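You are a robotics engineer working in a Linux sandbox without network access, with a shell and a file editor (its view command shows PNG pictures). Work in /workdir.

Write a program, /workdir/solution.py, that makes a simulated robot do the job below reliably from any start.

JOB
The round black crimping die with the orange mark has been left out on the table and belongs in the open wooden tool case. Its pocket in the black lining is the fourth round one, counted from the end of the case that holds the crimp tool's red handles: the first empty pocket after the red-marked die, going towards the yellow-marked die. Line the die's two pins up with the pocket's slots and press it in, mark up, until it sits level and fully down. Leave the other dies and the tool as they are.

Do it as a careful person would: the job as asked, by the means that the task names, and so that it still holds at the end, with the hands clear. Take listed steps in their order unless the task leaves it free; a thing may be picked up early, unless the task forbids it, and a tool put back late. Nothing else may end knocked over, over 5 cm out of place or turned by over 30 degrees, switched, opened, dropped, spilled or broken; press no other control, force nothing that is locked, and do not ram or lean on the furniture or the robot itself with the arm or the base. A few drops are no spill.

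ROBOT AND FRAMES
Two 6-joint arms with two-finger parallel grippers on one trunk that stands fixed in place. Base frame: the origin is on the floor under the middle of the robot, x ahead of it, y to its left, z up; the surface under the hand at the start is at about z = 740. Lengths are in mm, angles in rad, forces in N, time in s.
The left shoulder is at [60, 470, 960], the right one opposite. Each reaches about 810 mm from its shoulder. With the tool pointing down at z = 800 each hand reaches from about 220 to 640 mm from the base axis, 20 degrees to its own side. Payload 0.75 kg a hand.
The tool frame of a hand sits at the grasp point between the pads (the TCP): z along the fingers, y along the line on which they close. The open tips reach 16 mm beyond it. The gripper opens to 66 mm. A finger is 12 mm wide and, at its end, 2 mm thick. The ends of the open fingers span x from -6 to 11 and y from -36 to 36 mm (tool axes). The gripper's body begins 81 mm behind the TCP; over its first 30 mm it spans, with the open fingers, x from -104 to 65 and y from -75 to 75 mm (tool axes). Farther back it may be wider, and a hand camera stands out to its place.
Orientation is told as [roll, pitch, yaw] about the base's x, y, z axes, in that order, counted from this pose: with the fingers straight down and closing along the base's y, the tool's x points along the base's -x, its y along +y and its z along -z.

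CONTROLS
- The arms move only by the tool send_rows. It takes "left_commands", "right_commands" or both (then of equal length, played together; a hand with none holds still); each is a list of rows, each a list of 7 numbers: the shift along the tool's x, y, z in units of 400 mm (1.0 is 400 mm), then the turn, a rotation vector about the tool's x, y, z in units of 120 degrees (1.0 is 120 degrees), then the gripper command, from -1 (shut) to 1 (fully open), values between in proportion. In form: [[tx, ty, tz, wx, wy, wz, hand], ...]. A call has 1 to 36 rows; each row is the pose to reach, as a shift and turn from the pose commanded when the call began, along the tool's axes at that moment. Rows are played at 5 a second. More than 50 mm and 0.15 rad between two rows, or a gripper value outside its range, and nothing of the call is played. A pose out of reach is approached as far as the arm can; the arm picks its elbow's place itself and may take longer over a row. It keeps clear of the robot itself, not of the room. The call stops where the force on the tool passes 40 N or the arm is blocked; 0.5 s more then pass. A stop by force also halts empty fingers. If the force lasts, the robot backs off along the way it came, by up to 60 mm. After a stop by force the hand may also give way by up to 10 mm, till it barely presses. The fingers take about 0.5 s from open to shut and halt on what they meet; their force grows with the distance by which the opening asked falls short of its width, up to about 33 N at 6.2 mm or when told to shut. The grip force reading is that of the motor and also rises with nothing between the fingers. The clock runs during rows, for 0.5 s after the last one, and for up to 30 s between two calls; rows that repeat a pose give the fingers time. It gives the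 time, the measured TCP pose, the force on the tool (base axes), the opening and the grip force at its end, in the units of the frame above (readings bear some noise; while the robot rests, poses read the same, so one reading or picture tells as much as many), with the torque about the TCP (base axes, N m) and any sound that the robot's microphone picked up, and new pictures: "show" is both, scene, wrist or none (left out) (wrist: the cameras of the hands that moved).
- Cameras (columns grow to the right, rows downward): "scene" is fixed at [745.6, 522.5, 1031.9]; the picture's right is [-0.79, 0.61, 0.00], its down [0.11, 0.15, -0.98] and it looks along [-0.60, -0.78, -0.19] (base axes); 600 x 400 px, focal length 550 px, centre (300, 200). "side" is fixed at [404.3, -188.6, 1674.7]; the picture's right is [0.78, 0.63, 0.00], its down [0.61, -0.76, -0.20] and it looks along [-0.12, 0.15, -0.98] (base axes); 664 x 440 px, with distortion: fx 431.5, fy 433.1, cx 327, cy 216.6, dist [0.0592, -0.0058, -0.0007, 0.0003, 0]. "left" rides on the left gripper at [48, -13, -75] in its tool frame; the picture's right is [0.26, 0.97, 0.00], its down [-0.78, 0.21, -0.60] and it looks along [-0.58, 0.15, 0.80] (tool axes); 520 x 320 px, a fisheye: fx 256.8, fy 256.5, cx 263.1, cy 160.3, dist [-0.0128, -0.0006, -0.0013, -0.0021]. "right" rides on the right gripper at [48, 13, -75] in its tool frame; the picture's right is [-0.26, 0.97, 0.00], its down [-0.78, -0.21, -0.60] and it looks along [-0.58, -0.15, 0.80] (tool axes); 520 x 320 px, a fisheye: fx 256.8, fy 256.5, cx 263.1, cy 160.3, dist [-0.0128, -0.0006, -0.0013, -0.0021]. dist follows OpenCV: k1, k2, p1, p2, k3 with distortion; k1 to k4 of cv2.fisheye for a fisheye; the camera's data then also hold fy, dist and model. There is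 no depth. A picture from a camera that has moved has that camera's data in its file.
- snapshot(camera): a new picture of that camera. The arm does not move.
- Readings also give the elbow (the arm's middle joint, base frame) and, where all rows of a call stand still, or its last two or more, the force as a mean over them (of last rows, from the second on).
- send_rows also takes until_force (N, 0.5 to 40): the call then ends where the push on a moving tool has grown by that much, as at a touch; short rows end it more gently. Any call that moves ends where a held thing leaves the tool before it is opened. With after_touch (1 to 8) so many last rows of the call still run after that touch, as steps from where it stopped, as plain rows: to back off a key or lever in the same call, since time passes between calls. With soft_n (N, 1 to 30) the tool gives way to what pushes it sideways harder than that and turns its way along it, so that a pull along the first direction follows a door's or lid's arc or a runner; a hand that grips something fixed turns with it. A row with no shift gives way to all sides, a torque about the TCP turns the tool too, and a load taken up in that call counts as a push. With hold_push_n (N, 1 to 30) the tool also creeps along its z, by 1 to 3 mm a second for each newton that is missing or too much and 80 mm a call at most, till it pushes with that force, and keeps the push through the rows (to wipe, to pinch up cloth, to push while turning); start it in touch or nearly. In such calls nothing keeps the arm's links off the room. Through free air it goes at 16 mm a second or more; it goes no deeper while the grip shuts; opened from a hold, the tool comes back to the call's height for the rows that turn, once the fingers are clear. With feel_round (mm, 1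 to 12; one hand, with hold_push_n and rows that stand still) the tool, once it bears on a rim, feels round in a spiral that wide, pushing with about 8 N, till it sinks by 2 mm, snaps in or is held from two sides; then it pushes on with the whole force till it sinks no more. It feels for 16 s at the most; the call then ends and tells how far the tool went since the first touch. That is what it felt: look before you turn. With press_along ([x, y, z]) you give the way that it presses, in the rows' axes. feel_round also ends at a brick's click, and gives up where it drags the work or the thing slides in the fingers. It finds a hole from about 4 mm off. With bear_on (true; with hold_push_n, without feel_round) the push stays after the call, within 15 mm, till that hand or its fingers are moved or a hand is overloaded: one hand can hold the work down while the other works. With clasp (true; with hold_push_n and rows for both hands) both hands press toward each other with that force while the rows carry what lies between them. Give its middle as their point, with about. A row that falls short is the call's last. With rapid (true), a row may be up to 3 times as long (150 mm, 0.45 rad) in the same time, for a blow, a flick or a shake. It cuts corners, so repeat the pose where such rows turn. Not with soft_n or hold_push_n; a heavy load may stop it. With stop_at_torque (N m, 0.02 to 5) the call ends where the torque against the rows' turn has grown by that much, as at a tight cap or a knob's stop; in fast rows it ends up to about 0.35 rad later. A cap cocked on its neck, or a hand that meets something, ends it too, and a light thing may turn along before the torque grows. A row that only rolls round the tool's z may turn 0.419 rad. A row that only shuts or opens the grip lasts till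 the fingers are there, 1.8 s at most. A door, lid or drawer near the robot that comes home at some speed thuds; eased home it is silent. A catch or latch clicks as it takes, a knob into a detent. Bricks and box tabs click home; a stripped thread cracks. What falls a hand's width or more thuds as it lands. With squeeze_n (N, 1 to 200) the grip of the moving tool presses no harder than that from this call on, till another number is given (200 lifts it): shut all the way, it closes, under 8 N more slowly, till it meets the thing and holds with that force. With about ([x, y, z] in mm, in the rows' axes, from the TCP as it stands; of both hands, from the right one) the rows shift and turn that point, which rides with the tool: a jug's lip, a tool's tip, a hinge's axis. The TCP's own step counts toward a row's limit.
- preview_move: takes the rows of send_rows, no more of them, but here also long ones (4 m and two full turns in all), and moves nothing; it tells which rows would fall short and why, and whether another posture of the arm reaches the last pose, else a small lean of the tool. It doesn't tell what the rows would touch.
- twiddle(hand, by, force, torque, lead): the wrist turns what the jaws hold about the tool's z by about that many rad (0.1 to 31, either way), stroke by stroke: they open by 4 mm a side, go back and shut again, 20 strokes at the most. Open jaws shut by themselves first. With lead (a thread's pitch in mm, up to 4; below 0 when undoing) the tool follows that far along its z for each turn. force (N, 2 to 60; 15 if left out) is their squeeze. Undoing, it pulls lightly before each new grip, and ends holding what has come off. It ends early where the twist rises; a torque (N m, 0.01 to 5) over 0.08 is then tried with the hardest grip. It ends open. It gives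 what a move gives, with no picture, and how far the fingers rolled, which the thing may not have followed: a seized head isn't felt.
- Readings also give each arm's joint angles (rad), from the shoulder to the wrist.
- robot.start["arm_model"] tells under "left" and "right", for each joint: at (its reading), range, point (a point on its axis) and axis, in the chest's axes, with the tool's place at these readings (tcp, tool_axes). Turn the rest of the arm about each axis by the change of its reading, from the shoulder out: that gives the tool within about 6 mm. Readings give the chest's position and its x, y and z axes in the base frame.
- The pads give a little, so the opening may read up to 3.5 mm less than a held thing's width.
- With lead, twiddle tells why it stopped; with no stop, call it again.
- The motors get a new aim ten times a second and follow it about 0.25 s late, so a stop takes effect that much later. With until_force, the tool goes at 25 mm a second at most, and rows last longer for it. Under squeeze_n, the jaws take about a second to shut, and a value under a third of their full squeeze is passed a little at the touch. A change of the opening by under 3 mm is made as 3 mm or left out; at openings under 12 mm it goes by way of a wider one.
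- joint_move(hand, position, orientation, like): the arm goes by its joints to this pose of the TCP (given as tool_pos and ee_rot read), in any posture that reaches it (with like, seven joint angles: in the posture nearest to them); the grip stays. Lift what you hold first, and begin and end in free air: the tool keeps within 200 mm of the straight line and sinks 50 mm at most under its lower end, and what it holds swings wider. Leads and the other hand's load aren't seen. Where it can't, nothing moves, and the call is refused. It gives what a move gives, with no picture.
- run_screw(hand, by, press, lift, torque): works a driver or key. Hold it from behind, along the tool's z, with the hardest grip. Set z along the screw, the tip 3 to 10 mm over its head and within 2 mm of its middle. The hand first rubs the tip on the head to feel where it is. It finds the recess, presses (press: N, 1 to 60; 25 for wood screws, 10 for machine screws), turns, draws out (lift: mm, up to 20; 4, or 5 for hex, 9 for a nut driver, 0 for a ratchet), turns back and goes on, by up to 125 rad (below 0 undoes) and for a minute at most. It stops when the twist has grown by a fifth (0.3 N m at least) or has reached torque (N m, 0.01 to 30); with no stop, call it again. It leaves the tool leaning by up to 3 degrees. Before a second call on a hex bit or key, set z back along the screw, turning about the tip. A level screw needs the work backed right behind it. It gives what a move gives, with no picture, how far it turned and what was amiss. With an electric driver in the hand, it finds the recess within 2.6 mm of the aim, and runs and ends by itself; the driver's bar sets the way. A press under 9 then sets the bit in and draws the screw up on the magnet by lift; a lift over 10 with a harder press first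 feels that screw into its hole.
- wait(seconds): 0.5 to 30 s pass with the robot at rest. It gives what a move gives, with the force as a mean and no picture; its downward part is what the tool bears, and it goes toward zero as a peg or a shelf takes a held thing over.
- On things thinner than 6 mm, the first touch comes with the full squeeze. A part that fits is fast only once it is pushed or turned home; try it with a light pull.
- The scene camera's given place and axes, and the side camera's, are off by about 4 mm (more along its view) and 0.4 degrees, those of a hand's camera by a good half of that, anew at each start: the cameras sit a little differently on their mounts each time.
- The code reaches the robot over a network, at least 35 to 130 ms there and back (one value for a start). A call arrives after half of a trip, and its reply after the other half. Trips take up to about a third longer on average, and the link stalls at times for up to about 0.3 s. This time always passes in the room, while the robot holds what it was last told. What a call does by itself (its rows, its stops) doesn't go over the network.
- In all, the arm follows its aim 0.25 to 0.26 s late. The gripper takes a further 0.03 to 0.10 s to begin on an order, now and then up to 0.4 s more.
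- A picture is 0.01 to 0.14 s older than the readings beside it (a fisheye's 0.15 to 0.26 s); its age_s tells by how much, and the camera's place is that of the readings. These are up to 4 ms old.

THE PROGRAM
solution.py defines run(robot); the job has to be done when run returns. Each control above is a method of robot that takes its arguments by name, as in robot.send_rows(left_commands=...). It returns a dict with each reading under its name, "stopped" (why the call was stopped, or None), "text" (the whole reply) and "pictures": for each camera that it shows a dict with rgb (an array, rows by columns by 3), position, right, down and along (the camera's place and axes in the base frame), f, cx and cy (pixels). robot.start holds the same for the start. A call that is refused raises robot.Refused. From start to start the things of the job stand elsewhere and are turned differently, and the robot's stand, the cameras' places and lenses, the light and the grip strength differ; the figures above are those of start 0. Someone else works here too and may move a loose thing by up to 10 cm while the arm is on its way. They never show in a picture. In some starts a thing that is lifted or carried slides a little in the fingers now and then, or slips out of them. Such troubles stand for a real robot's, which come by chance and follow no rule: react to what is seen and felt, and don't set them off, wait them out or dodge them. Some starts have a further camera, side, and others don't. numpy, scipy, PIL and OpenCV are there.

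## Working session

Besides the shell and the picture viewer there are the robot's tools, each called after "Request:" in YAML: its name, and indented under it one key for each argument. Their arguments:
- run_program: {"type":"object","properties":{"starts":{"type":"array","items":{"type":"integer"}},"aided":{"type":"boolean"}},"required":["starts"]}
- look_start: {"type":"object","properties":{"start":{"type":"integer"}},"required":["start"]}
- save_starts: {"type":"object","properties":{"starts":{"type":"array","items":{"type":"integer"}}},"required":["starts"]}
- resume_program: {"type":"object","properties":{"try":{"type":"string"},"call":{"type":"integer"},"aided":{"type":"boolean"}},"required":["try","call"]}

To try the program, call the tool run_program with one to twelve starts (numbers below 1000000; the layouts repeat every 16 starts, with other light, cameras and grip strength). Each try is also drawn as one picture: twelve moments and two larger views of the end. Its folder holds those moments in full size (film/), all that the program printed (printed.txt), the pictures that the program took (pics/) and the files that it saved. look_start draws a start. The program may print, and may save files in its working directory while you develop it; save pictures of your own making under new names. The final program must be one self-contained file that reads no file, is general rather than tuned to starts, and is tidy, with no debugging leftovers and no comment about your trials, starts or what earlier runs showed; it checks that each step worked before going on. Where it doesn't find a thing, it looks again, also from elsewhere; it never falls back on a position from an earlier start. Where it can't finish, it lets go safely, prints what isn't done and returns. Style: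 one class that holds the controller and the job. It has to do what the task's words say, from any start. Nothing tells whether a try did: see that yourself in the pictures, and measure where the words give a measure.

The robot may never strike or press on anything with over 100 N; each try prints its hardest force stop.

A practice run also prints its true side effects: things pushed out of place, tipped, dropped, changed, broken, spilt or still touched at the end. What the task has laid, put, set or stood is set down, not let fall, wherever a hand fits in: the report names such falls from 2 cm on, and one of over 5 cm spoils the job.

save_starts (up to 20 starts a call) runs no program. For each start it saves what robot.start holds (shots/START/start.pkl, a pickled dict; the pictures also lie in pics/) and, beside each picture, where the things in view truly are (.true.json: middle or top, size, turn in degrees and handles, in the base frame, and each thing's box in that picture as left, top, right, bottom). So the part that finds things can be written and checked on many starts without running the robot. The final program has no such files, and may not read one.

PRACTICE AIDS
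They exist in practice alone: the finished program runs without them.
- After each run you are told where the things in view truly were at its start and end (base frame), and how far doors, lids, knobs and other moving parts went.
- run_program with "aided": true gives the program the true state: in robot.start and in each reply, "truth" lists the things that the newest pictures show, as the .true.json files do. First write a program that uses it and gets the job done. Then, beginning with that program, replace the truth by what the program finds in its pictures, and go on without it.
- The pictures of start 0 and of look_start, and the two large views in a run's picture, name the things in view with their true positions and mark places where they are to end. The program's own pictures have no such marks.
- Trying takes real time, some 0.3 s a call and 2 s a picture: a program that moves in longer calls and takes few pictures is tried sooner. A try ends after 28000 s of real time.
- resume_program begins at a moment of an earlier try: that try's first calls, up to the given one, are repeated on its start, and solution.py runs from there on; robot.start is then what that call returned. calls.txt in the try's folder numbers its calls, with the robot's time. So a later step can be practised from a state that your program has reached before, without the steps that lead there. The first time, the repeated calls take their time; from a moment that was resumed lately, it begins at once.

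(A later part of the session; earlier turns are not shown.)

```bash
cd /workdir && head -14 runs/009_start10/printed.txt | cut -c1-200; for s in 11 0; do echo == $s; grep -v "  top " runs/009_start$s/printed.txt | cut -c1-170 | grep -v "case left" | head -64; done
```

```text
   TRUE 1 [569.0, -142.0, 746.0] 6.0 0 [740.0, 752.0]
6 case left [488.1 174.1 762. ] rpy [ 0.   0.  -1.3] share 0.93 n 548 score 0.91 err [2.2 0.3] 0.5 tip [-12.9 -44.3 183.3]
10 mount [ 50.5 -11.7 -78.5] [ 46.4  11.9 -74.9] {'left', 'right'}
12 case right [491.7 176.5 762. ] rpy [ 0.   0.  -0.8] share 0.98 n 515 score 0.83 err [-0.3 -0. ] 1.1 tip [  20.4 -103.9   73.6]
14 found [ 569.5 -143.8  743.5] rpy [ -0.7  -2.8 -85.6] 0.8145766 0.961038961038961
14 DIE [  82.2 -319.2  -22. ] rpy [  0.    0.  -84.9]
14 PLAN right side 180 lean 18.0 yaws [ 95.1 -76.6] [  50. -400.  -22.] rpy [  0.    0.  103.4]
   TRUE 15 [602.0, -86.0, 746.0] 7.0 0 [740.0, 752.0]
   TRUE 16 [606.0, -79.0, 746.0] 7.0 0 [740.0, 752.0]
17 die None
Starting the step again: the die is not seen where it was.
26 found [609.1 -79.2 739.5] rpy [ -0.5  -0.6 -84.5] 0.8659014 0.9416666666666667
26 DIE [ 120.9 -254.   -22. ] rpy [  0.    0.  -83.8]
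Starting the step again: neither hand finds a way to take the die.
== 11
   TRUE 1 [672.0, -260.0, 746.0] 162.0 0 [740.0, 752.0]
12 mount [ 48.4 -15.2 -77.8] [ 48.7  11.1 -75.4] {'left', 'right'}
14 case right [486.   76.2 762. ] rpy [0.  0.  2.7] share 0.99 n 440 score 0.86 err [3.  1.2] 1.2 tip [  18.1 -105.3   66.8]
16 found [ 668.  -257.5  735.5] rpy [ 2.2  0.2 74. ] 0.90279377 0.9754098360655737
16 DIE [ 165.9 -342.   -22. ] rpy [ 0.   0.  71.2]
16 PLAN right side 270 lean 30.0 yaws [-18.8  30. ] [ 29. -55.   0.] rpy [  0.   0. 120.]
18 die ('[ 677.2 -258.4  740. ] rpy [ 0.   0.  73.2]', 'share 0.84 n 138 score 0.89', 'err', array([ 2.5, -0.9]), -0.4, 'tip', array([-1.5, 23.6, 57.5]))
21 die ('[ 675.1 -258.5  740. ] rpy [ 0.   0.  73.5]', 'share 0.79 n 161 score 0.90', 'err', array([ 2.1, -0.8]), -0.1, 'tip', array([ 2.3, -3.2, 23.6]))
24 die ('[ 675.2 -258.2  740. ] rpy [ 0.   0.  73.6]', 'share 0.80 n 165 score 0.87', 'err', array([ 1.9, -1. ]), -0.0, 'tip', array([-0.3,  1.6, 13.6]))
27 die ('[ 675.5 -258.   740. ] rpy [ 0.   0.  73.2]', 'share 0.77 n 161 score 0.86', 'err', array([ 2.2, -0.8]), 0.0, 'tip', array([-2.9,  2.5, 12.7]))
30 die ('[ 675.7 -258.2  740. ] rpy [ 0.   0.  73.1]', 'share 0.75 n 156 score 0.87', 'err', array([ 2.4, -0.6]), 0.0, 'tip', array([-1.5,  1.6, 15.8]))
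33 die ('[ 675.3 -258.2  740. ] rpy [ 0.   0.  73.2]', 'share 0.77 n 161 score 0.88', 'err', array([ 2.3, -0.8]), -0.3, 'tip', array([ 0.1,  0.2, 17.7]))
35 die ('[ 675.5 -257.7  740. ] rpy [ 0.  0. 73.]', 'share 0.74 n 159 score 0.82', 'err', array([ 2.3, -0.7]), -0.3, 'tip', array([ 0.1, -0.2,  5.1]))
   TRUE 36 [673.0, -259.0, 746.0] 161.0 1 [740.0, 752.0]
36 opening 53.2
37 die ('[ 676.5 -257.   740. ] rpy [ 0.   0.  72.4]', 'share 0.83 n 152 score 0.81', 'err', array([ 2. , -0.5]), -0.7, 'tip', array([-0.7, -0.7,  4.8]))
37 held [ 5.4  0.7 19.5] rpy [-149.7   -0.1   90.9]
   TRUE 38 [670.0, -261.0, 751.0] 161.0 1 [745.0, 757.0]
   TRUE 39 [671.0, -260.0, 763.0] 162.0 0 [757.0, 770.0]
   TRUE 40 [531.0, -202.0, 775.0] -150.0 2 [769.0, 782.0]
   TRUE 41 [529.0, -203.0, 773.0] -150.0 1 [766.0, 779.0]
   TRUE 42 [529.0, -202.0, 795.0] -150.0 1 [789.0, 802.0]
   TRUE 43 [517.0, 17.0, 791.0] -149.0 1 [784.0, 797.0]
   TRUE 44 [517.0, 18.0, 791.0] -149.0 1 [785.0, 797.0]
45 case right [488.   76.7 762. ] rpy [0.  0.  2.3] share 0.97 n 442 score 0.81 err [3.5 1.3] 0.6 tip [ 28.4 -57.8  26.5]
45 held die [ 27.3 -57.5  21.8] rpy [  0.5  -1.4 120.3] in hand [ 5.4  0.7 19.4] rpy [-150.1   -0.1   90.5]
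   TRUE 46 [518.0, 19.0, 776.0] -149.0 1 [770.0, 783.0]
47 case right [488.3  76.6 762. ] rpy [0.  0.  2.2] share 0.93 n 363 score 0.78 err [3.5 1.3] 1.1 tip [ 30.1 -56.7  13. ]
47 held die [ 29.2 -56.4   8.3] rpy [  0.    0.4 120.3] in hand [ 5.3  0.7 19.5] rpy [-150.1   -0.1   90.3]
   TRUE 48 [518.0, 20.0, 768.0] -149.0 1 [762.0, 775.0]
49 case right [488.7  76.6 762. ] rpy [0.  0.  2.2] share 0.89 n 274 score 0.74 err [3.5 1.3] 0.2 tip [ 30.2 -55.6   3.7]
49 held die [ 29.2 -55.5  -0.9] rpy [  0.1   0.4 120.2] in hand [ 5.4  0.7 19.4] rpy [-150.2   -0.1   90.2]
   TRUE 50 [518.0, 20.0, 768.0] -149.0 0 [762.0, 774.0]
61 DIE [ 27.8 -55.9   0. ] rpy [  0.    0.  120.2]
61 PLAN left side None lean 20.0 yaws [-59.8  -0. ] [0. 0. 0.] rpy [  0.   0. 180.]
   TRUE 73 [518.0, 19.0, 768.0] -149.0 0 [762.0, 774.0]
73 opening 28.5
74 held [ 4.7 -0.2 20.3] rpy [-179.7   20.4    0.2]
   TRUE 75 [519.0, 20.0, 775.0] -149.0 0 [769.0, 781.0]
   TRUE 76 [517.0, 19.0, 780.0] -149.0 0 [774.0, 786.0]
   TRUE 77 [519.0, 67.0, 782.0] -149.0 0 [776.0, 788.0]
   TRUE 78 [493.0, 74.0, 791.0] -91.0 1 [785.0, 798.0]
   TRUE 79 [493.0, 74.0, 791.0] -90.0 1 [784.0, 797.0]
   TRUE 80 [490.0, 74.0, 784.0] -90.0 0 [778.0, 790.0]
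81 held die [-0.  -2.3 14.5] rpy [  0.5  -0.7 179.2] in hand [ 4.2  0.1 21.7] rpy [-179.8   21.1    0.4]
   TRUE 82 [490.0, 77.0, 771.0] -90.0 1 [764.0, 777.0]
   TRUE 83 [488.0, 76.0, 769.0] -90.0 1 [763.0, 776.0]
   TRUE 84 [489.0, 77.0, 770.0] -90.0 1 [763.0, 776.0]
85 held die [-0.5  0.7  0.5] rpy [ -0.2  -0.1 179.8] in hand [ 4.1  0.1 21.8] rpy [-179.7   21.     0.5]
   TRUE 86 [489.0, 77.0, 768.0] -90.0 1 [762.0, 775.0]
87 held die [-0.1  0.8 -1.6] rpy [ -0.3   0.1 179.8] in hand [ 3.9  0.2 22.1] rpy [-179.8   20.8    0.4]
   TRUE 88 [489.0, 77.0, 766.0] -90.0 1 [760.0, 773.0]
89 held die [-0.3  0.1 -2.9] rpy [   0.1   -0.  -179.9] in hand [ 4.1  0.1 21.7] rpy [-179.8   20.9    0.4]
   TRUE 90 [491.0, 77.0, 765.0] -89.0 1 [758.0, 771.0]
   TRUE 91 [491.0, 78.0, 757.0] -90.0 0 [751.0, 763.0]
100 DIE [ -0.1   0.9 -11.9] rpy [  -0.8   -3.2 -179.4]
   TRUE 111 [492.0, 76.0, 757.0] -90.0 0 [751.0, 763.0]
111 pressed [8.4, -7.4, 20.2] [6.16, -6.13, 20.29]
123 DIE [  1.4  -0.6 -11.7] rpy [   0.5   -2.2 -179.6]
The die sits level and fully down in its pocket.
== 0
   TRUE 1 [461.0, -288.0, 746.0] -53.0 0 [740.0, 752.0]
9 mount [ 47.3 -13.9 -75.9] [ 50.3  10.  -79.6] {'left', 'right'}
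11 case right [382.4  72.  762. ] rpy [0. 0. 5.] share 0.99 n 317 score 0.90 err [1.6 0.4] -0.7 tip [  15.3 -109.3   66.1]
15 found [ 466.7 -293.   735.1] rpy [  -0.9   -1.2 -137.4] 0.9152524 0.9672131147540983
15 DIE [  51.9 -370.9  -22. ] rpy [   0.     0.  -142.5]
15 PLAN right side 180 lean 0.0 yaws [ 37.5 -90. ] [ 29. -97.   0.] rpy [ 0.  0. 90.]
18 die ('[ 461.1 -290.6  740. ] rpy [   0.     0.  -137.1]', 'share 0.88 n 138 score 0.92', 'err', array([ 1.5, -0.9]), 2.3, 'tip', array([-2.1,  6. , 65.5]))
20 die ('[ 461.4 -289.4  740. ] rpy [   0.    0. -137.]', 'share 0.81 n 155 score 0.92', 'err', array([ 2. , -1.7]), 0.8, 'tip', array([ 0.9,  0.9, 20.7]))
22 die ('[ 460.9 -289.5  740. ] rpy [   0.    0. -137.]', 'share 0.79 n 164 score 0.90', 'err', array([ 2. , -1.4]), 0.4, 'tip', array([1.2, 0.4, 2.7]))
23 opening 28.6
24 die ('[ 461.7 -289.8  740. ] rpy [   0.    0. -137.]', 'share 0.80 n 133 score 0.89', 'err', array([ 1.8, -1.5]), 0.6, 'tip', array([ 1.1, -0.2,  3. ]))
24 held [ 1.3 -0.2 18.6] rpy [-180.    -0.4   -0.2]
   TRUE 25 [460.0, -288.0, 761.0] -52.0 1 [755.0, 767.0]
   TRUE 26 [440.0, -216.0, 765.0] -154.0 1 [759.0, 771.0]
   TRUE 27 [436.0, -198.0, 766.0] 179.0 1 [759.0, 772.0]
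   TRUE 28 [434.0, -198.0, 787.0] 179.0 2 [780.0, 794.0]
   TRUE 29 [418.0, -20.0, 787.0] 180.0 2 [780.0, 794.0]
30 case right [382.3  70.7 762. ] rpy [0.  0.  5.3] share 0.89 n 129 score 0.85 err [1.5 0.4] -1.2 tip [ 28.2 -95.9  22.7]
30 held die [ 27.8 -96.6  17.4] rpy [ 2.  -1.7 89.9] in hand [ 1.7 -0.2 21.1] rpy [-179.9    1.6   -0.3]
   TRUE 31 [420.0, -21.0, 777.0] 180.0 1 [771.0, 784.0]
32 case right [382.7  70.6 762. ] rpy [0.  0.  5.2] share 0.88 n 129 score 0.86 err [1.7 0.3] -1.5 tip [ 30.2 -96.4  13.5]
32 held die [ 30.  -97.1   8.3] rpy [-0.1 -0.1 89.8] in hand [ 1.8 -0.2 20.9] rpy [-179.8    1.8   -0.2]
   TRUE 33 [420.0, -20.0, 769.0] -180.0 1 [763.0, 775.0]
34 case right [382.7  70.6 762. ] rpy [0.  0.  5.2] share 0.89 n 128 score 0.86 err [1.7 0.2] -1.3 tip [ 30.5 -96.    4.9]
34 held die [ 30.3 -96.9  -0.6] rpy [-0.3  0.1 90. ] in hand [ 1.6 -0.2 21.2] rpy [-179.9    1.6   -0.2]
   TRUE 35 [420.0, -20.0, 768.0] 180.0 0 [762.0, 774.0]
49 DIE [ 29.8 -97.1   0. ] rpy [ 0.   0.  89.3]
49 PLAN left side None lean 12.0 yaws [-90.7  -0. ] [0. 0. 0.] rpy [  0.   0. 180.]
63 opening 28.6
64 held [ 4.3 -0.  21.3] rpy [-180.    12.1    0.2]
   TRUE 65 [419.0, -18.0, 772.0] 180.0 1 [766.0, 779.0]
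   TRUE 66 [419.0, -18.0, 772.0] -180.0 1 [765.0, 778.0]
   TRUE 67 [418.0, -18.0, 772.0] 180.0 1 [766.0, 779.0]
   TRUE 68 [415.0, 69.0, 776.0] 179.0 1 [770.0, 783.0]
   TRUE 69 [416.0, 68.0, 781.0] 180.0 0 [775.0, 787.0]
   TRUE 70 [392.0, 76.0, 789.0] -90.0 1 [782.0, 795.0]
   TRUE 71 [391.0, 75.0, 788.0] -90.0 1 [782.0, 795.0]
   TRUE 72 [392.0, 76.0, 789.0] -90.0 1 [782.0, 795.0]
73 held die [ 1.7 -1.  19.6] rpy [  0.9  -0.2 179.9] in hand [ 4.1  0.1 22.3] rpy [-179.9   12.9    0.1]
   TRUE 74 [392.0, 75.0, 778.0] -89.0 1 [772.0, 785.0]
   TRUE 75 [389.0, 76.0, 771.0] -90.0 0 [765.0, 777.0]
   TRUE 76 [391.0, 76.0, 771.0] -90.0 1 [765.0, 778.0]
   TRUE 77 [390.0, 76.0, 771.0] -90.0 1 [765.0, 778.0]
77 held die [ 0.4 -0.4  2.3] rpy [ -0.1   0.2 179.9] in hand [ 4.   0.1 22.4] rpy [-179.9   12.7    0.1]
   TRUE 78 [390.0, 76.0, 768.0] -90.0 1 [761.0, 774.0]
79 held die [ 0.2 -1.1 -1.2] rpy [   0.2    0.1 -180. ] in hand [ 4.1  0.1 22.3] rpy [-179.9   12.8    0.1]
   TRUE 80 [390.0, 76.0, 765.0] -90.0 0 [759.0, 772.0]
81 held die [-0.4 -0.8 -3.7] rpy [  0.2   0.1 179.9] in hand [ 4.   0.1 22.4] rpy [-179.9   12.5    0.2]
   TRUE 82 [391.0, 76.0, 764.0] -90.0 0 [757.0, 770.0]
   TRUE 83 [391.0, 76.0, 757.0] -90.0 0 [751.0, 763.0]
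92 DIE [ -0.1  -0.8 -12.1] rpy [  -0.4   -2.7 -179.5]
102 pressed [-10.7, 11.9, 19.0] [-10.3, 11.76, 19.04]
   TRUE 104 [392.0, 75.0, 757.0] -90.0 0 [751.0, 763.0]
112 DIE [  0.7  -1.5 -11.9] rpy [   0.6   -2.2 -179.6]
The die sits level and fully down in its pocket.
```

```bash
cd /workdir && ls && cat mk.sh && wc -l src/*.py && cat src/a_head.py
```

```text
dev
mk.sh
ov.png
ov.py
ov2.png
pics
runs
shots
solution.py
src
start0
cd /workdir; cat src/a_head.py src/b_vision.py src/c_arm.py src/d_job.py $1 > solution.py; python3 -m py_compile solution.py; rm -rf __pycache__
  354 src/a_head.py
  228 src/b_vision.py
  203 src/c_arm.py
  382 src/d_job.py
 1167 total
"""Put the orange-marked crimping die back into its pocket in the tool case.

The joint readings are some degrees off, so each hand steers by its own camera:
models of the fingers, the die and the case are fitted to its pictures. No hand
reaches both the die and the pocket, so the right hand sets the die down on the
flat strip of the lining, and the left hand takes it from there, lowers it into
the pocket and presses it home.

Lengths are in mm, angles in rad, poses are 4 x 4 matrices.
Die frame: origin under its middle, x along the pins towards the mark, z up.
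Case frame: origin in the middle of the die's pocket at the level of the lining,
x towards the hinge, y towards the red handles, z up.
"""
from collections import Counter
from itertools import product
from types import SimpleNamespace

import cv2
import numpy as np
from scipy.spatial.transform import Rotation

TABLE_Z = 740.0
LINING_Z = TABLE_Z + 22.0
TABLE = TABLE_Z - LINING_Z  # in the case frame
POCKET_DEPTH = 11.0
DIE_HEIGHT = 12.0
DIE_WIDTH = 30.0
DIE_FACE = [(13.6, 9.5), (8.0, 15.0), (-8.0, 15.0), (-13.6, 9.5),
            (-13.6, -9.5), (-8.0, -15.0), (8.0, -15.0), (13.6, -9.5)]
DIE_LENGTH = 54.0
PIN_RADIUS, PIN_ENDS = 3.8, (25.4, -28.6)
DIE_MARK = (9.2, 0.0, DIE_HEIGHT + 0.35)
DIE_HOLES = [(5.1, 3.2), (-5.1, 1.9)]

# The row of pockets from the handles' end: middle, and whether it is empty.
POCKETS = [(1.7, 111.4, True), (1.2, 74.7, True), (0.4, 36.6, False), (0.0, 0.0, True),
           (-0.5, -36.9, True), (-1.0, -74.6, False), (-1.6, -113.0, False)]
RED_MARK, YELLOW_MARK = (9.8, 36.6, 0.8), (8.5, -74.6, 0.8)
LABELS = [(17.35, 43.4, -129.2, -86.3, 0.0), (34.85, 41.0, -79.15, -18.2, 0.0),
          (90.8, 100.1, -153.2, -102.6, 5.0)]
SCREWS = [(83.26, -58.3, 5.0, 4.5), (66.8, -178.9, 5.0, 1.8), (67.1, -161.5, 5.0, 1.8)]

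# The flat strip of lining between the pockets and the crimp tool.
STRIP_X, STRIP_YS = 29.0, (-118.0, -110.0, -97.0, -75.0, -55.0)

# The bare table begins beyond the case's end; these are the places from which the die is sought.
CASE_END = -213.0
TABLE_LOOKOUTS = [(90, -360), (50, -290), (40, -440), (150, -320), (0, -360)]
CASE_LOOKOUTS = [(10, -40), (20, -160), (10, 70), (70, -90), (70, 20), (60, -190)]

# One finger in the tool frame, with y counted outwards from its gripping edge.
TIP = np.array([2.4, 0.0, 15.7])
FINGER_EDGES = [((13.4, 13.9, -10.6), (8.4, 3.5, 13.8), 12),
                ((4.6, 0.0, 15.75), (0.3, 0.0, 15.6), 5),
                ((-2.3, 0.3, 12.3), (-16.0, 4.05, -25.0), 14)]
FINGER_SOLIDS = [[(6, 0, 15.8), (-1.2, 0, 15.6), (8, 2.5, 16), (13.7, 14.5, -12), (18, 24, -34), (-30, 8, -62)],
                 [(18, 4, -34), (18, 24, -34), (26, 4, -43), (26, 28, -43), (26, 4, -52), (26, 32, -52),
                  (-40, 12, -62), (10, 60, -62), (-30, 60, -72)]]
FINGER_POINTS = [(x, y, z) for y, z in ((0, 16), (3, 14), (9, 2), (15, -12)) for x in (z / 2.5 - 8, 12 - z / 4)]
HAND_POINTS = np.array(
    list(product(np.linspace(-104, 65, 6), np.linspace(-75, 75, 5), (-81, -111)))
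    + list(product((-45, 45), (-45, 45), (-160, -210))) + list(product((-30, 26), (-62, 62), (-50,))))
MAX_OPENING = 66.0

OTHER = {'left': 'right', 'right': 'left'}
ALL_ROUND = np.radians(np.arange(0, 360, 30))
ROW_UNITS = np.r_[[400.0] * 3, [np.radians(120)] * 3]
DOWN = np.diag([-1.0, 1.0, -1.0, 1.0])
SPARE = 28.0  # of the arm's span kept in hand: near full stretch, friction reads as a large force
DEAD_BAND = np.array([0.002, 0.017, 0.005, 0.003, 0.003, 0.003])  # of each joint, either way
SAG_GAIN = np.array([0.4, 1.0, 0.5, 0.4, 0.4, 0.4])

BLACK, GREY, WHITE = (35, 35, 35), (55, 55, 55), (205, 205, 205)
WOOD, RED, BLUE = (180, 130, 75), (165, 40, 45), (50, 110, 200)
YELLOW, ORANGE = (180, 175, 50), (200, 110, 35)


def pose(position=(0, 0, 0), turn=(0, 0, 0)):
    """The pose with this position and rotation vector."""
    matrix = np.eye(4)
    matrix[:3, :3] = Rotation.from_rotvec(turn).as_matrix()
    matrix[:3, 3] = position
    return matrix


def flat(x, y, z, yaw=0.0):
    return pose((x, y, z), (0, 0, yaw))


def raised(matrix, height):
    return pose((0, 0, height)) @ matrix


def grasp(yaw, lean, height):
    """The tool's pose in the die frame, fingertips at this height, leaning to its camera's side."""
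    return flat(0, 0, height, yaw) @ pose(turn=(0, -lean, 0)) @ DOWN @ pose(-TIP)


def inverse(matrix):
    return np.linalg.inv(matrix)


def carry(matrix, points):
    return np.asarray(points, float) @ matrix[:3, :3].T + matrix[:3, 3]


def nudged(matrix, step, pivot=None):
    """The pose shifted by step[:3] and turned by step[3:] about pivot (default: itself)."""
    pivot = matrix[:3, 3] if pivot is None else pivot
    return pose(pivot + step[:3], step[3:]) @ pose(-pivot) @ matrix


def between(start, end):
    """The step that nudges start into end."""
    turn = Rotation.from_matrix(end[:3, :3] @ start[:3, :3].T).as_rotvec()
    return np.r_[end[:3, 3] - start[:3, 3], turn]


def heading(matrix):
    return np.arctan2(matrix[1, 0], matrix[0, 0])


def tilt(matrix):
    return np.arccos(np.clip(matrix[2, 2], -1, 1))


def spread(shift, height, lean, yaw):
    """Uncertainty of a pose: shift and height in mm, lean and yaw in degrees."""
    return np.r_[shift, shift, height, np.radians([lean, lean, yaw])]


def turned(matrix, yaw):
    return matrix @ flat(0, 0, 0, yaw)


def grip_width(grip):
    """The die's width between the fingers: across its flats or over the ends of its pins."""
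    return DIE_WIDTH if abs(grip[1, 1]) > 0.5 else DIE_LENGTH


def clearance(die):
    """The height of the die's lowest point."""
    return carry(die, np.vstack(DIE_SOLIDS))[:, 2].min()


def approach_width(grip):
    return min(grip_width(grip) + 16, MAX_OPENING)


def fits_hold(opening, grip):
    return -5 < opening - grip_width(grip) < 3


def is_clear(tool):
    """Whether the hand's body, at this pose in the case frame, keeps off table, case, lid and test set."""
    x, y, z = carry(tool, HAND_POINTS).T
    ground = np.where((x > -65) & (y > -230), 8 + np.maximum(x - 105, 0), TABLE)
    ground = np.where((x > 215) & (y < -468), 220, ground)
    return bool(np.all(z > ground + 14))


def clears_wall(tool, opening):
    """Whether the fingers, at this pose in the case frame, keep off the case's wooden walls."""
    x, y, z = carry(tool, finger(FINGER_POINTS, 1, opening) + finger(FINGER_POINTS, -1, opening)).T
    within = np.minimum.reduce([x + 48, 127 - x, y + 213, 147 - y])
    return not np.any((-4 < within) & (within < 10) & (z < 9))


def finger(points, side, opening):
    """Points of a finger in the tool frame."""
    return [(x, side * (y + opening / 2), z) for x, y, z in points]


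def route(die, spot):
    """The die's poses on its way to the spot (case frame): low, and off the other pockets."""
    start, end = die[:2, 3], spot[:2, 3]
    if start[1] > CASE_END:
        if end[1] > CASE_END:
            bend = [flat(STRIP_X, -8, 14, heading(die))] if spot is GOAL and start[1] < -20 else []
            return [raised(die, 14 - min(die[2, 3], 0))] + bend + [raised(spot, 14)]
        gate = flat(start[0], -275, 0, heading(die))
        return [raised(die, 22 - die[2, 3]), raised(gate, 22), raised(gate, TABLE + 18), raised(spot, 18)]
    if end[1] > CASE_END:
        gate = flat(end[0], -275, 0, heading(spot))
        return [raised(die, 18), raised(gate, TABLE + 18), raised(gate, 22), raised(spot, 22)]
    return [raised(die, 18), raised(spot, 18)]


def project(view, points):
    """Pixels of these points in a fisheye view."""
    local = (points - view.camera[:3, 3].astype(points.dtype)) @ view.camera[:3, :3].astype(points.dtype)
    radius = np.hypot(local[..., 0], local[..., 1]) + 1e-9
    angle = np.arctan2(radius, local[..., 2])
    squared = np.minimum(angle, 1.5) ** 2
    k1, k2, k3, k4 = view.dist
    bent = angle * (1 + squared * (k1 + squared * (k2 + squared * (k3 + squared * k4))))
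    return local[..., :2] * (bent / radius)[..., None] * view.focal + view.centre


def sample(image, pixels, smooth=cv2.INTER_LINEAR):
    """The image's values at a 2-D array of pixels; zero outside it."""
    return cv2.remap(image, pixels.astype(np.float32), None, smooth)


def tones(rgb):
    """Brightness and two colour differences, with the dark tones lifted."""
    red, green, blue = np.moveaxis(np.sqrt(np.asarray(rgb, np.float32)), -1, 0)
    return np.stack([(red + green + blue) / 3, 1.5 * (red - green), 1.5 * (green - blue)], -1)


def patches(areas):
    """Sample points and their tones for areas (x0, x1, y0, y1, z, nx, ny, colour)."""
    points, colours = [], []
    for x0, x1, y0, y1, z, nx, ny, colour in areas:
        grid = list(product(np.linspace(x0, x1, nx), np.linspace(y0, y1, ny), [z]))
        points += grid
        colours += [colour] * len(grid)
    return np.array(points, np.float32), tones(colours)


def edge(start, end, count, channel=0):
    """Rows of point, direction and image channel; seen from above, brighter to the right."""
    start, end = np.array(start, float), np.array(end, float)
    direction = (end - start) / np.linalg.norm(end - start)
    return np.c_[np.linspace(start, end, count), np.tile(direction, (count, 1)), np.full(count, channel)]


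def loop(corners, z, pitch, margin):
    """Edges round a polygon: brighter inside if its corners run clockwise."""
    rows = []
    for start, end in zip(corners, np.roll(corners, -1, axis=0)):
        start, end = np.r_[start, z], np.r_[end, z]
        length = np.linalg.norm(end - start)
        inset = (end - start) / length * min(margin, 0.45 * length)
        rows.append(edge(start + inset, end - inset, int(max(length - 2 * margin, 0) / pitch) + 1))
    return np.vstack(rows)


def bright_box(x0, x1, y0, y1, z, pitch):
    return loop([(x0, y0), (x0, y1), (x1, y1), (x1, y0)], z, pitch, 1.3)


def arc(x, y, z, radius, angles):
    """Edge points on a circle that is brighter inside."""
    return np.array([(x + radius * np.cos(a), y + radius * np.sin(a), z, np.sin(a), -np.cos(a), 0, 0)
                     for a in angles])


def mark_edges(x, y, z):
    return bright_box(x - 2.27, x + 2.27, y - 4.95, y + 4.95, z, 0.9)


def case_edges():
    rows = [bright_box(*label, 2.5) for label in LABELS]
    rows += [arc(*screw, np.arange(0, 2 * np.pi, 1.8 / screw[3])) for screw in SCREWS]
    rows += [mark_edges(*RED_MARK), mark_edges(*YELLOW_MARK),
             edge((44.4, 5, 0), (44.4, -75, 0), 14), edge((44.65, -135, 0), (44.65, -185, 0), 10),
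             arc(2.3, -113.75, 1.1, 8.0, np.linspace(1.6, 4.7, 12)),
             edge((10.5, -107, 1), (10.5, -120, 1), 6), edge((118, -190, 8.4), (118, 120, 8.4), 40)]
    for x, y, empty in POCKETS:
        half = [(31.15, 5.55), (15.25, 5.55), (15.25, 16.35),
                (-15.25, 16.35), (-15.25, 5.55), (-28.2, 5.55)]
        rim = loop(half + [(a, -b) for a, b in half[::-1]], -0.6, 2.2, 2.4)
        keep = (rim[:, 0] < (32 if -80 < y < 10 else 16)) & (empty | (np.abs(rim[:, 0]) > 28))
        rows.append(rim[keep] + [x, y, 0, 0, 0, 0, 0])
    return np.vstack(rows)


def case_walls(eye):
    """Those edges of the wooden walls that stand out when seen from eye."""
    rows = []
    if eye[0] < -40:
        rows.append(edge((-38.9, 130, 6.9), (-38.9, -190, 6.9), 54))
    if eye[0] < -52:
        rows.append(edge((-47.4, -120, -22), (-47.4, 60, -22), 20, 1))
    if eye[1] > -200:
        rows.append(edge((110, -212.4, 6.9), (-35, -212.4, 6.9), 20, 1))
    if eye[1] < 135:
        rows.append(edge((-35, 147.6, 6.9), (110, 147.6, 6.9), 20, 1))
    return rows


def die_top_edges():
    holes = [arc(0, y, DIE_HEIGHT, radius, np.arange(0, 2 * np.pi, 1 / radius)) * [1, 1, 1, -1, -1, 1, 1]
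             for y, radius in DIE_HOLES]
    return np.vstack(holes + [mark_edges(*DIE_MARK)])


def die_solids():
    """The corners of the die's body and of its two pins."""
    ring = [(PIN_RADIUS * np.cos(a), DIE_HEIGHT / 2 + PIN_RADIUS * np.sin(a))
            for a in np.arange(16) * np.pi / 8]
    body = [(x, y, z) for x, y in DIE_FACE for z in (0, DIE_HEIGHT)]
    pins = [[(x, y, z) for x in (np.copysign(12.5, end), end) for y, z in ring] for end in PIN_ENDS]
    return [np.array(corners, float) for corners in [body] + pins]


# The long pin goes into the long slot, so the mark ends up on the side away from the hinge.
GOAL = flat(0, 0, 0, np.pi)
CASE_GRID = np.array([(x, y, 7 if not (-38 < x < 112 and -203 < y < 138) else 3 if x > 50 else 0)
                      for x, y in product(range(-44, 126, 5), range(-210, 146, 5))], np.float32)
CASE_EDGES, DIE_TOP_EDGES, DIE_SOLIDS = case_edges(), die_top_edges(), die_solids()
CASE_PATCHES = patches([
    (-43, -43, -205, 140, 7, 1, 30, WOOD), (-30, 110, -208, -208, 7, 8, 1, WOOD),
    (-30, 110, 143, 143, 7, 8, 1, WOOD), (-31, -5, -192, 126, 0, 3, 24, BLACK),
    (8, 26, -60, 18, 0, 2, 7, BLACK), (8, 22, 56, 126, 0, 2, 6, BLACK),
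    (50, 50, -190, 0, 0, 1, 16, BLACK), (72, 108, -90, -5, 4, 3, 6, GREY),
    (21, 40, -125, -90, 0, 3, 5, WHITE), (38, 38, -76, -39, 0, 1, 7, WHITE),
    (37, 39, -31, -22, 0, 2, 4, BLUE), (52, 52, 20, 60, 4, 1, 5, RED),
    (45, 45, 70, 112, 4, 1, 5, RED), (103, 103, 28, 115, 4, 1, 9, RED),
    (9, 10.6, 34, 39, 1, 2, 4, RED), (7.7, 9.3, -77, -72, 1, 2, 4, YELLOW),
    (126, 126, -190, 125, 8, 1, 14, WHITE)])
DIE_AREAS = [(8, 10, -3, 3, 12, 2, 4, ORANGE), (-10, 2, -10, 10, 12, 4, 5, GREY),
             (8, 8, -10, 10, 12, 1, 2, GREY), (19, 24, 0, 0, 7, 3, 1, GREY),
             (-24, -19, 0, 0, 7, 3, 1, GREY)]
DIE_PATCHES = patches(DIE_AREAS + [(-1, 1, 4, 6, 12, 2, 2, (12, 12, 12))])
DIE_ON_TABLE_PATCHES = patches(DIE_AREAS + [
    (-16, 16, -23, 23, 6, 5, 2, WHITE), (-24, 24, -13, 13, 6, 2, 2, WHITE),
    (-35, 35, -10, 10, 6, 2, 3, WHITE)])


class Trouble(Exception):
    """A step did not work."""


class OutOfReach(Trouble):
    """A hand cannot get to a pose."""


class DieJob:
    """The robot's controller and the job."""

    def __init__(self, robot):
        self.robot = robot
        self.reading = robot.start
        self.random = np.random.default_rng(0)
        self.arms, self.mount, self.calibrated = {}, {}, set()
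        self.case = {}  # the case's pose as each hand sees it
        self.case_known = False
        self.case_colours = CASE_PATCHES
        self.die = None  # where the die was last known to lie, in the case frame
        self.held = {}  # the die's pose in the tool frame of the hand that holds it
        self.taken_at = None
        self.failures = Counter()  # by hand and side of the grip
        self.presses = 0
        for hand in OTHER:
            self.arms[hand] = self.make_arm(robot.start['arm_model'][hand], robot.start['chest position'])
            picture = robot.start['pictures'][hand]
            camera = pose(picture['position'])
            camera[:3, :3] = Rotation.from_matrix(
                np.transpose([picture['right'], picture['down'], picture['along']])).as_matrix()
            self.mount[hand] = inverse(self.read_pose(hand)) @ camera
```

```bash
cd /workdir && cat src/b_vision.py
```

```text
    # ---- seeing

    def make_view(self, hand, picture):
        """A picture with its lens, its camera's pose as read and the pixels that can be used."""
        rgb = np.asarray(picture['rgb'], np.float32)
        tool = self.tool(hand)
        view = SimpleNamespace(
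            hand=hand, rgb=rgb, tool=tool, camera=tool @ self.mount[hand], opening=self.opening(hand),
            channels=[rgb.mean(2), rgb[..., 0] - rgb[..., 2]],
            focal=np.float32([picture['f'], picture['fy']]),
            centre=np.float32([picture['cx'], picture['cy']]), dist=[float(k) for k in picture['dist']])
        view.free = np.zeros(rgb.shape[:2], np.uint8)
        cv2.circle(view.free, tuple(int(c) for c in view.centre), int(0.98 * picture['f']), 1, -1)
        view.free[:3] = view.free[-3:] = view.free[:, :3] = view.free[:, -3:] = 0
        fingers = [finger(corners, side, view.opening) for corners in FINGER_SOLIDS for side in (1, -1)]
        return self.without(view, tool, fingers, 3 if hand in self.calibrated else 10)

    @staticmethod
    def without(view, placed, solids, margin=3):
        """The view with these convex solids masked out."""
        free = view.free.copy()
        for corners in solids:
            hull = cv2.convexHull(project(view, carry(placed, corners)).astype(np.int32))
            cv2.fillPoly(free, [hull], 0)
            cv2.polylines(free, [hull], True, 0, 2 * margin)
        return SimpleNamespace(**{**vars(view), 'free': free})

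    @staticmethod
    def in_sight(view, points):
        return sample(view.free, project(view, points)[None], cv2.INTER_NEAREST)[0] > 0

    @staticmethod
    def likeness(view, model, guess, steps, pivot, blur):
        """How well the model's colours match the view, for each step away from the guess."""
        points, wanted = model
        image = np.dstack([tones(cv2.GaussianBlur(view.rgb, (0, 0), blur)), view.free]).astype(np.float32)
        arms = (carry(guess, points) - pivot).astype(np.float32)
        scores = []
        for part in np.array_split(steps, len(steps) // 2000 + 1):
            turns = Rotation.from_rotvec(part[:, 3:]).as_matrix().astype(np.float32)
            placed = arms @ turns.transpose(0, 2, 1) + (pivot + part[:, None, :3]).astype(np.float32)
            seen = sample(image, project(view, placed))
            weight = (seen[..., 3] > 0.99).astype(np.float32)
            count = weight.sum(1) + 1e-3
            seen = seen[..., :3] * weight[..., None]
            seen_sum, wanted_sum = seen.sum(1), weight @ wanted
            both = np.einsum('ijk,jk->i', seen, wanted) - (seen_sum * wanted_sum).sum(1) / count
            seen_power = np.einsum('ijk,ijk->i', seen, seen) - (seen_sum ** 2).sum(1) / count
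            wanted_power = weight @ (wanted ** 2).sum(1) - (wanted_sum ** 2).sum(1) / count
            match = both / np.sqrt((seen_power + count + 20) * (wanted_power + 20))
            scores.append(match * (count / len(points)) ** 0.2)
        return np.concatenate(scores)

    def search(self, view, model, guess, sigma, pivot=None, draws=1500):
        """The pose near the guess whose colours match best, and its score."""
        pivot = guess[:3, 3] if pivot is None else pivot
        steps = self.random.normal(size=(draws, 6)) * sigma
        for blur in (3.0, 2.5, 2.0, 1.5, 1.2, 1.0, 1.0):
            scores = self.likeness(view, model, guess, steps, pivot, blur)
            scores -= 0.003 * ((steps / sigma) ** 2).sum(1)
            best = steps[np.argsort(-scores)[:30]]
            scatter = np.cov(best.T) * 0.7 + np.diag((0.04 * sigma) ** 2)
            steps = best[self.random.integers(0, 20, 500)]
            steps = np.vstack([best, steps + self.random.multivariate_normal(np.zeros(6), scatter, 500)])
        return nudged(guess, best[0], pivot), scores.max()

    def sweep(self, view, model, middle, reach, pitch, yaws, blur):
        """The best few level poses on a grid round the middle, well apart from one another."""
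        offsets = np.arange(-reach, reach + 1, pitch)
        places = np.array(list(product(offsets, offsets, [0.0])))
        places = places[self.in_sight(view, places + middle)]
        steps = np.array([(*place, 0, 0, yaw) for place in places for yaw in yaws]).reshape(-1, 6)
        if not len(steps):
            return []
        scores = self.likeness(view, model, pose(middle), steps, middle, blur)
        found = []
        while len(found) < 4 and scores.max() > 0.25:
            best = steps[scores.argmax()]
            found.append(pose(middle + best[:3], best[3:]))
            scores[np.linalg.norm(steps[:, :2] - best[:2], axis=1) < 30] = 0
        return found

    @staticmethod
    def measure_edges(view, placed, edges, reach):
        """For each model edge point in view: the nearest clear edge across it, and its weight."""
        points = carry(placed, edges[:, :3])
        pixels = project(view, points)
        along = project(view, points + 0.1 * edges[:, 3:6] @ placed[:3, :3].T) - pixels
        along /= np.linalg.norm(along, axis=1, keepdims=True) + 1e-9
        across = along[:, ::-1] * [-1, 1]
        offsets = np.arange(-reach - 1, reach + 1.01, 0.25)
        line = pixels[:, None] + across[:, None] * offsets[:, None]
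        profile = np.zeros(line.shape[:2])
        for number, channel in enumerate(view.channels):
            values = sum(sample(channel, line + along[:, None] * side, cv2.INTER_CUBIC) for side in (-1, 0, 1))
            profile += values / 3 * (edges[:, 6:] == number)
        slope = profile[:, 4:] - profile[:, :-4]
        offsets = offsets[2:-2]
        peak = (slope * (1 - 0.4 * (offsets / (reach + 0.5)) ** 2))[:, 2:-2].argmax(1) + 2
        before, top, after = (slope[np.arange(len(edges)), peak + k] for k in (-2, 0, 2))
        shift = 0.25 * (before - after) / np.minimum(before - 2 * top + after, -1e-6)
        found = pixels + across * (offsets[peak] + np.clip(shift, -0.5, 0.5))[:, None]
        weight = np.clip(top / 12, 0, 1) * (top > 1.5) * (top >= np.maximum(before, after))
        free = sample(view.free, pixels[None], cv2.INTER_NEAREST)[0] > 0
        return edges[free, :3], found[free], across[free], weight[free]

    def refine(self, views, outline, guess, sigma, reaches, pivot=None):
        """Fit a model's edges to the views; gives the pose, the share that fits and the errors."""
        pivot = guess[:3, 3] if pivot is None else pivot
        prior = np.diag(1 / np.r_[sigma, 0.25] ** 2)
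        state = np.zeros(7)
        for reach in reaches:
            placed = nudged(guess, state[:6], pivot)
            measured = [self.measure_edges(view, placed, outline(view, placed), reach) for view in views]
            weight = np.concatenate([m[3] for m in measured])

            def misses(values):
                moved = nudged(guess, values[:6], pivot)
                gaps = [((project(view, carry(moved, points)) - found) * across).sum(1)
                        for view, (points, found, across, _) in zip(views, measured)]
                # Bright areas bleed into dark ones, so all edges share a small offset.
                return np.concatenate(gaps) - 0.25 - values[6]

            slopes = np.stack([(misses(state + step) - misses(state)) / 1e-4 for step in np.eye(7) * 1e-4], 1)
            for _ in range(4):
                miss = misses(state)
                trust = weight / (1 + (miss / (0.25 * reach)) ** 2) / 0.5 ** 2
                normal = slopes.T @ (slopes * trust[:, None]) + prior
                state -= np.linalg.solve(normal, slopes.T @ (trust * miss) + prior @ state)
        fits = (np.abs(misses(state)) < 0.8) & (weight > 0)
        return SimpleNamespace(pose=nudged(guess, state[:6], pivot), count=fits.sum(),
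                               share=fits.sum() / max(len(fits), 1),
                               error=np.sqrt(np.diag(np.linalg.inv(normal)))[:6])

    def calibrate(self, view):
        """Correct the place of a hand's camera by where its own open fingers appear."""
        edges = np.vstack([edge(*finger(ends, side, view.opening)[::side], count)
                           for side in (1, -1) for *ends, count in FINGER_EDGES])
        mount = self.mount[view.hand]
        own = SimpleNamespace(**{**vars(view), 'camera': mount, 'free': np.ones_like(view.free)})
        shifts = np.array(list(product(np.arange(-7, 7.1, 0.5), np.arange(-7, 7.1, 0.5), range(-7, 8))))
        pixels = project(own, edges[:, :3] + shifts[:, None])
        along = project(own, edges[:, :3] + edges[:, 3:6]) - project(own, edges[:, :3])
        across = 2 * along[:, ::-1] * [-1, 1] / np.linalg.norm(along, axis=1, keepdims=True)
        image = np.log(cv2.GaussianBlur(view.channels[0], (0, 0), 1) + 15)
        contrast = np.clip(sample(image, pixels + across) - sample(image, pixels - across), -0.2, 0.6)
        fit = self.refine([own], lambda *_: edges, pose(shifts[contrast.mean(1).argmax()]),
                          spread(2, 2, 0.1, 0.1), (3, 2, 2), mount[:3, 3])
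        if fit.share < 0.75 or fit.error[:3].max() > 0.7:
            return False
        self.mount[view.hand] = inverse(fit.pose) @ mount
        self.calibrated.add(view.hand)
        return True

    @staticmethod
    def case_outline(view, placed):
        return np.vstack([CASE_EDGES] + case_walls(carry(inverse(placed), view.camera[:3, 3])))

    @staticmethod
    def die_silhouette(view, placed):
        """The die's outline against a bright ground, with the edges on its top."""
        pixels = [project(view, carry(placed, corners)).astype(np.float32) for corners in DIE_SOLIDS]
        hulls = [cv2.convexHull(p, clockwise=True, returnPoints=False)[:, 0] for p in pixels]
        rows = []
        for number, (corners, hull) in enumerate(zip(DIE_SOLIDS, hulls)):
            others = [pixels[k][hulls[k]] for k in range(len(hulls)) if k != number]
            for a, b in zip(hull, np.roll(hull, -1)):
                count = int(np.linalg.norm(pixels[number][a] - pixels[number][b]) / 2.5) + 1
                side = edge(corners[a], corners[b], 2 * count + 1)[1::2]
                rows += [row for row, at in zip(side, project(view, carry(placed, side[:, :3])))
                         if all(cv2.pointPolygonTest(other, tuple(at), True) < -2 for other in others)]
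        return np.vstack(rows + [DIE_TOP_EDGES])

    def learn_case(self, view):
        """Keep the case's colours, from a view in the case frame, to find it again from close by."""
        points = CASE_GRID[self.in_sight(view, CASE_GRID)]
        colours = sample(cv2.GaussianBlur(view.rgb, (0, 0), 0.8), project(view, points)[None])[0]
        self.case_colours = points, tones(colours)

    def fit_case(self, view, guess, sigma):
        """The case's pose in the view, or None."""
        pivot = np.r_[view.tool[:2, 3], guess[2, 3]]
        pivot = carry(guess, np.clip(carry(inverse(guess), pivot), (0, -150, 0), (60, 80, 0)))
        points, colours = self.case_colours
        shown = self.in_sight(view, carry(guess, points))
        if shown.sum() < 40:
            return None
        best = None
        for width in (1, 1, 2, 3):
            rough, score = self.search(view, (points[shown], colours[shown]), guess, width * sigma, pivot)
            fit = self.refine([view], self.case_outline, rough, spread(5, 8, 4, 3), (6, 4, 3, 2, 1.5), pivot)
            fit.score = score
            if score > 0.45 and fit.count > 50 and fit.share > (best.share if best else 0.62):
                best = fit
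            if best and best.share > 0.72:
                break
        return best

    @staticmethod
    def hue_at(view, placed, point):
        """Hue in degrees at a point of a model, or None where it is hidden or colourless."""
        pixel = project(view, carry(placed, point))[None, None]
        hue, saturation, _ = cv2.cvtColor(sample(view.rgb, pixel) / 255, cv2.COLOR_RGB2HSV)[0, 0]
        if saturation < 0.25 or not sample(view.free, pixel, cv2.INTER_NEAREST)[0, 0]:
            return None
        return (hue + 180) % 360 - 180

    def is_orange(self, view, die):
        hue = self.hue_at(view, die, DIE_MARK)
        return hue is not None and 14 < hue < 44

    def fit_die_on_table(self, view, guess, sigma):
        """The pose of the die against the bright table, or None."""
        options = [self.search(view, DIE_ON_TABLE_PATCHES, turned(guess, turn), sigma, draws=800)
                   for turn in (0, np.pi)]
        rough, score = max(options, key=lambda option: option[1])
        rough = flat(*rough[:3, 3], heading(rough))
        fit = self.refine([view], self.die_silhouette, rough, np.r_[10, 10, 10, sigma[3:5], 0.2], (5, 3, 2, 1.5))
        fit.score = score
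        return fit if score > 0.55 and fit.share > 0.5 and self.is_orange(view, fit.pose) else None

    def fit_die_top(self, views, guess, sigma):
        """The pose of the die by its mark and the two holes in its top, or None."""
        rough, score = self.search(views[0], DIE_PATCHES, guess, sigma, draws=800)
        fit = self.refine(views, lambda *_: DIE_TOP_EDGES, rough, sigma, (4, 3, 2, 1.5))
        self.say('  top', 'share %.2f n %d score %.2f' % (fit.share, fit.count, score), desc(fit.pose), fit.error[:3].round(2).tolist(), np.degrees(fit.error[3:]))
        good = score > 0.6 and fit.share > 0.6 and fit.count > 15 and self.is_orange(views[0], fit.pose)
        return fit if good else None
```

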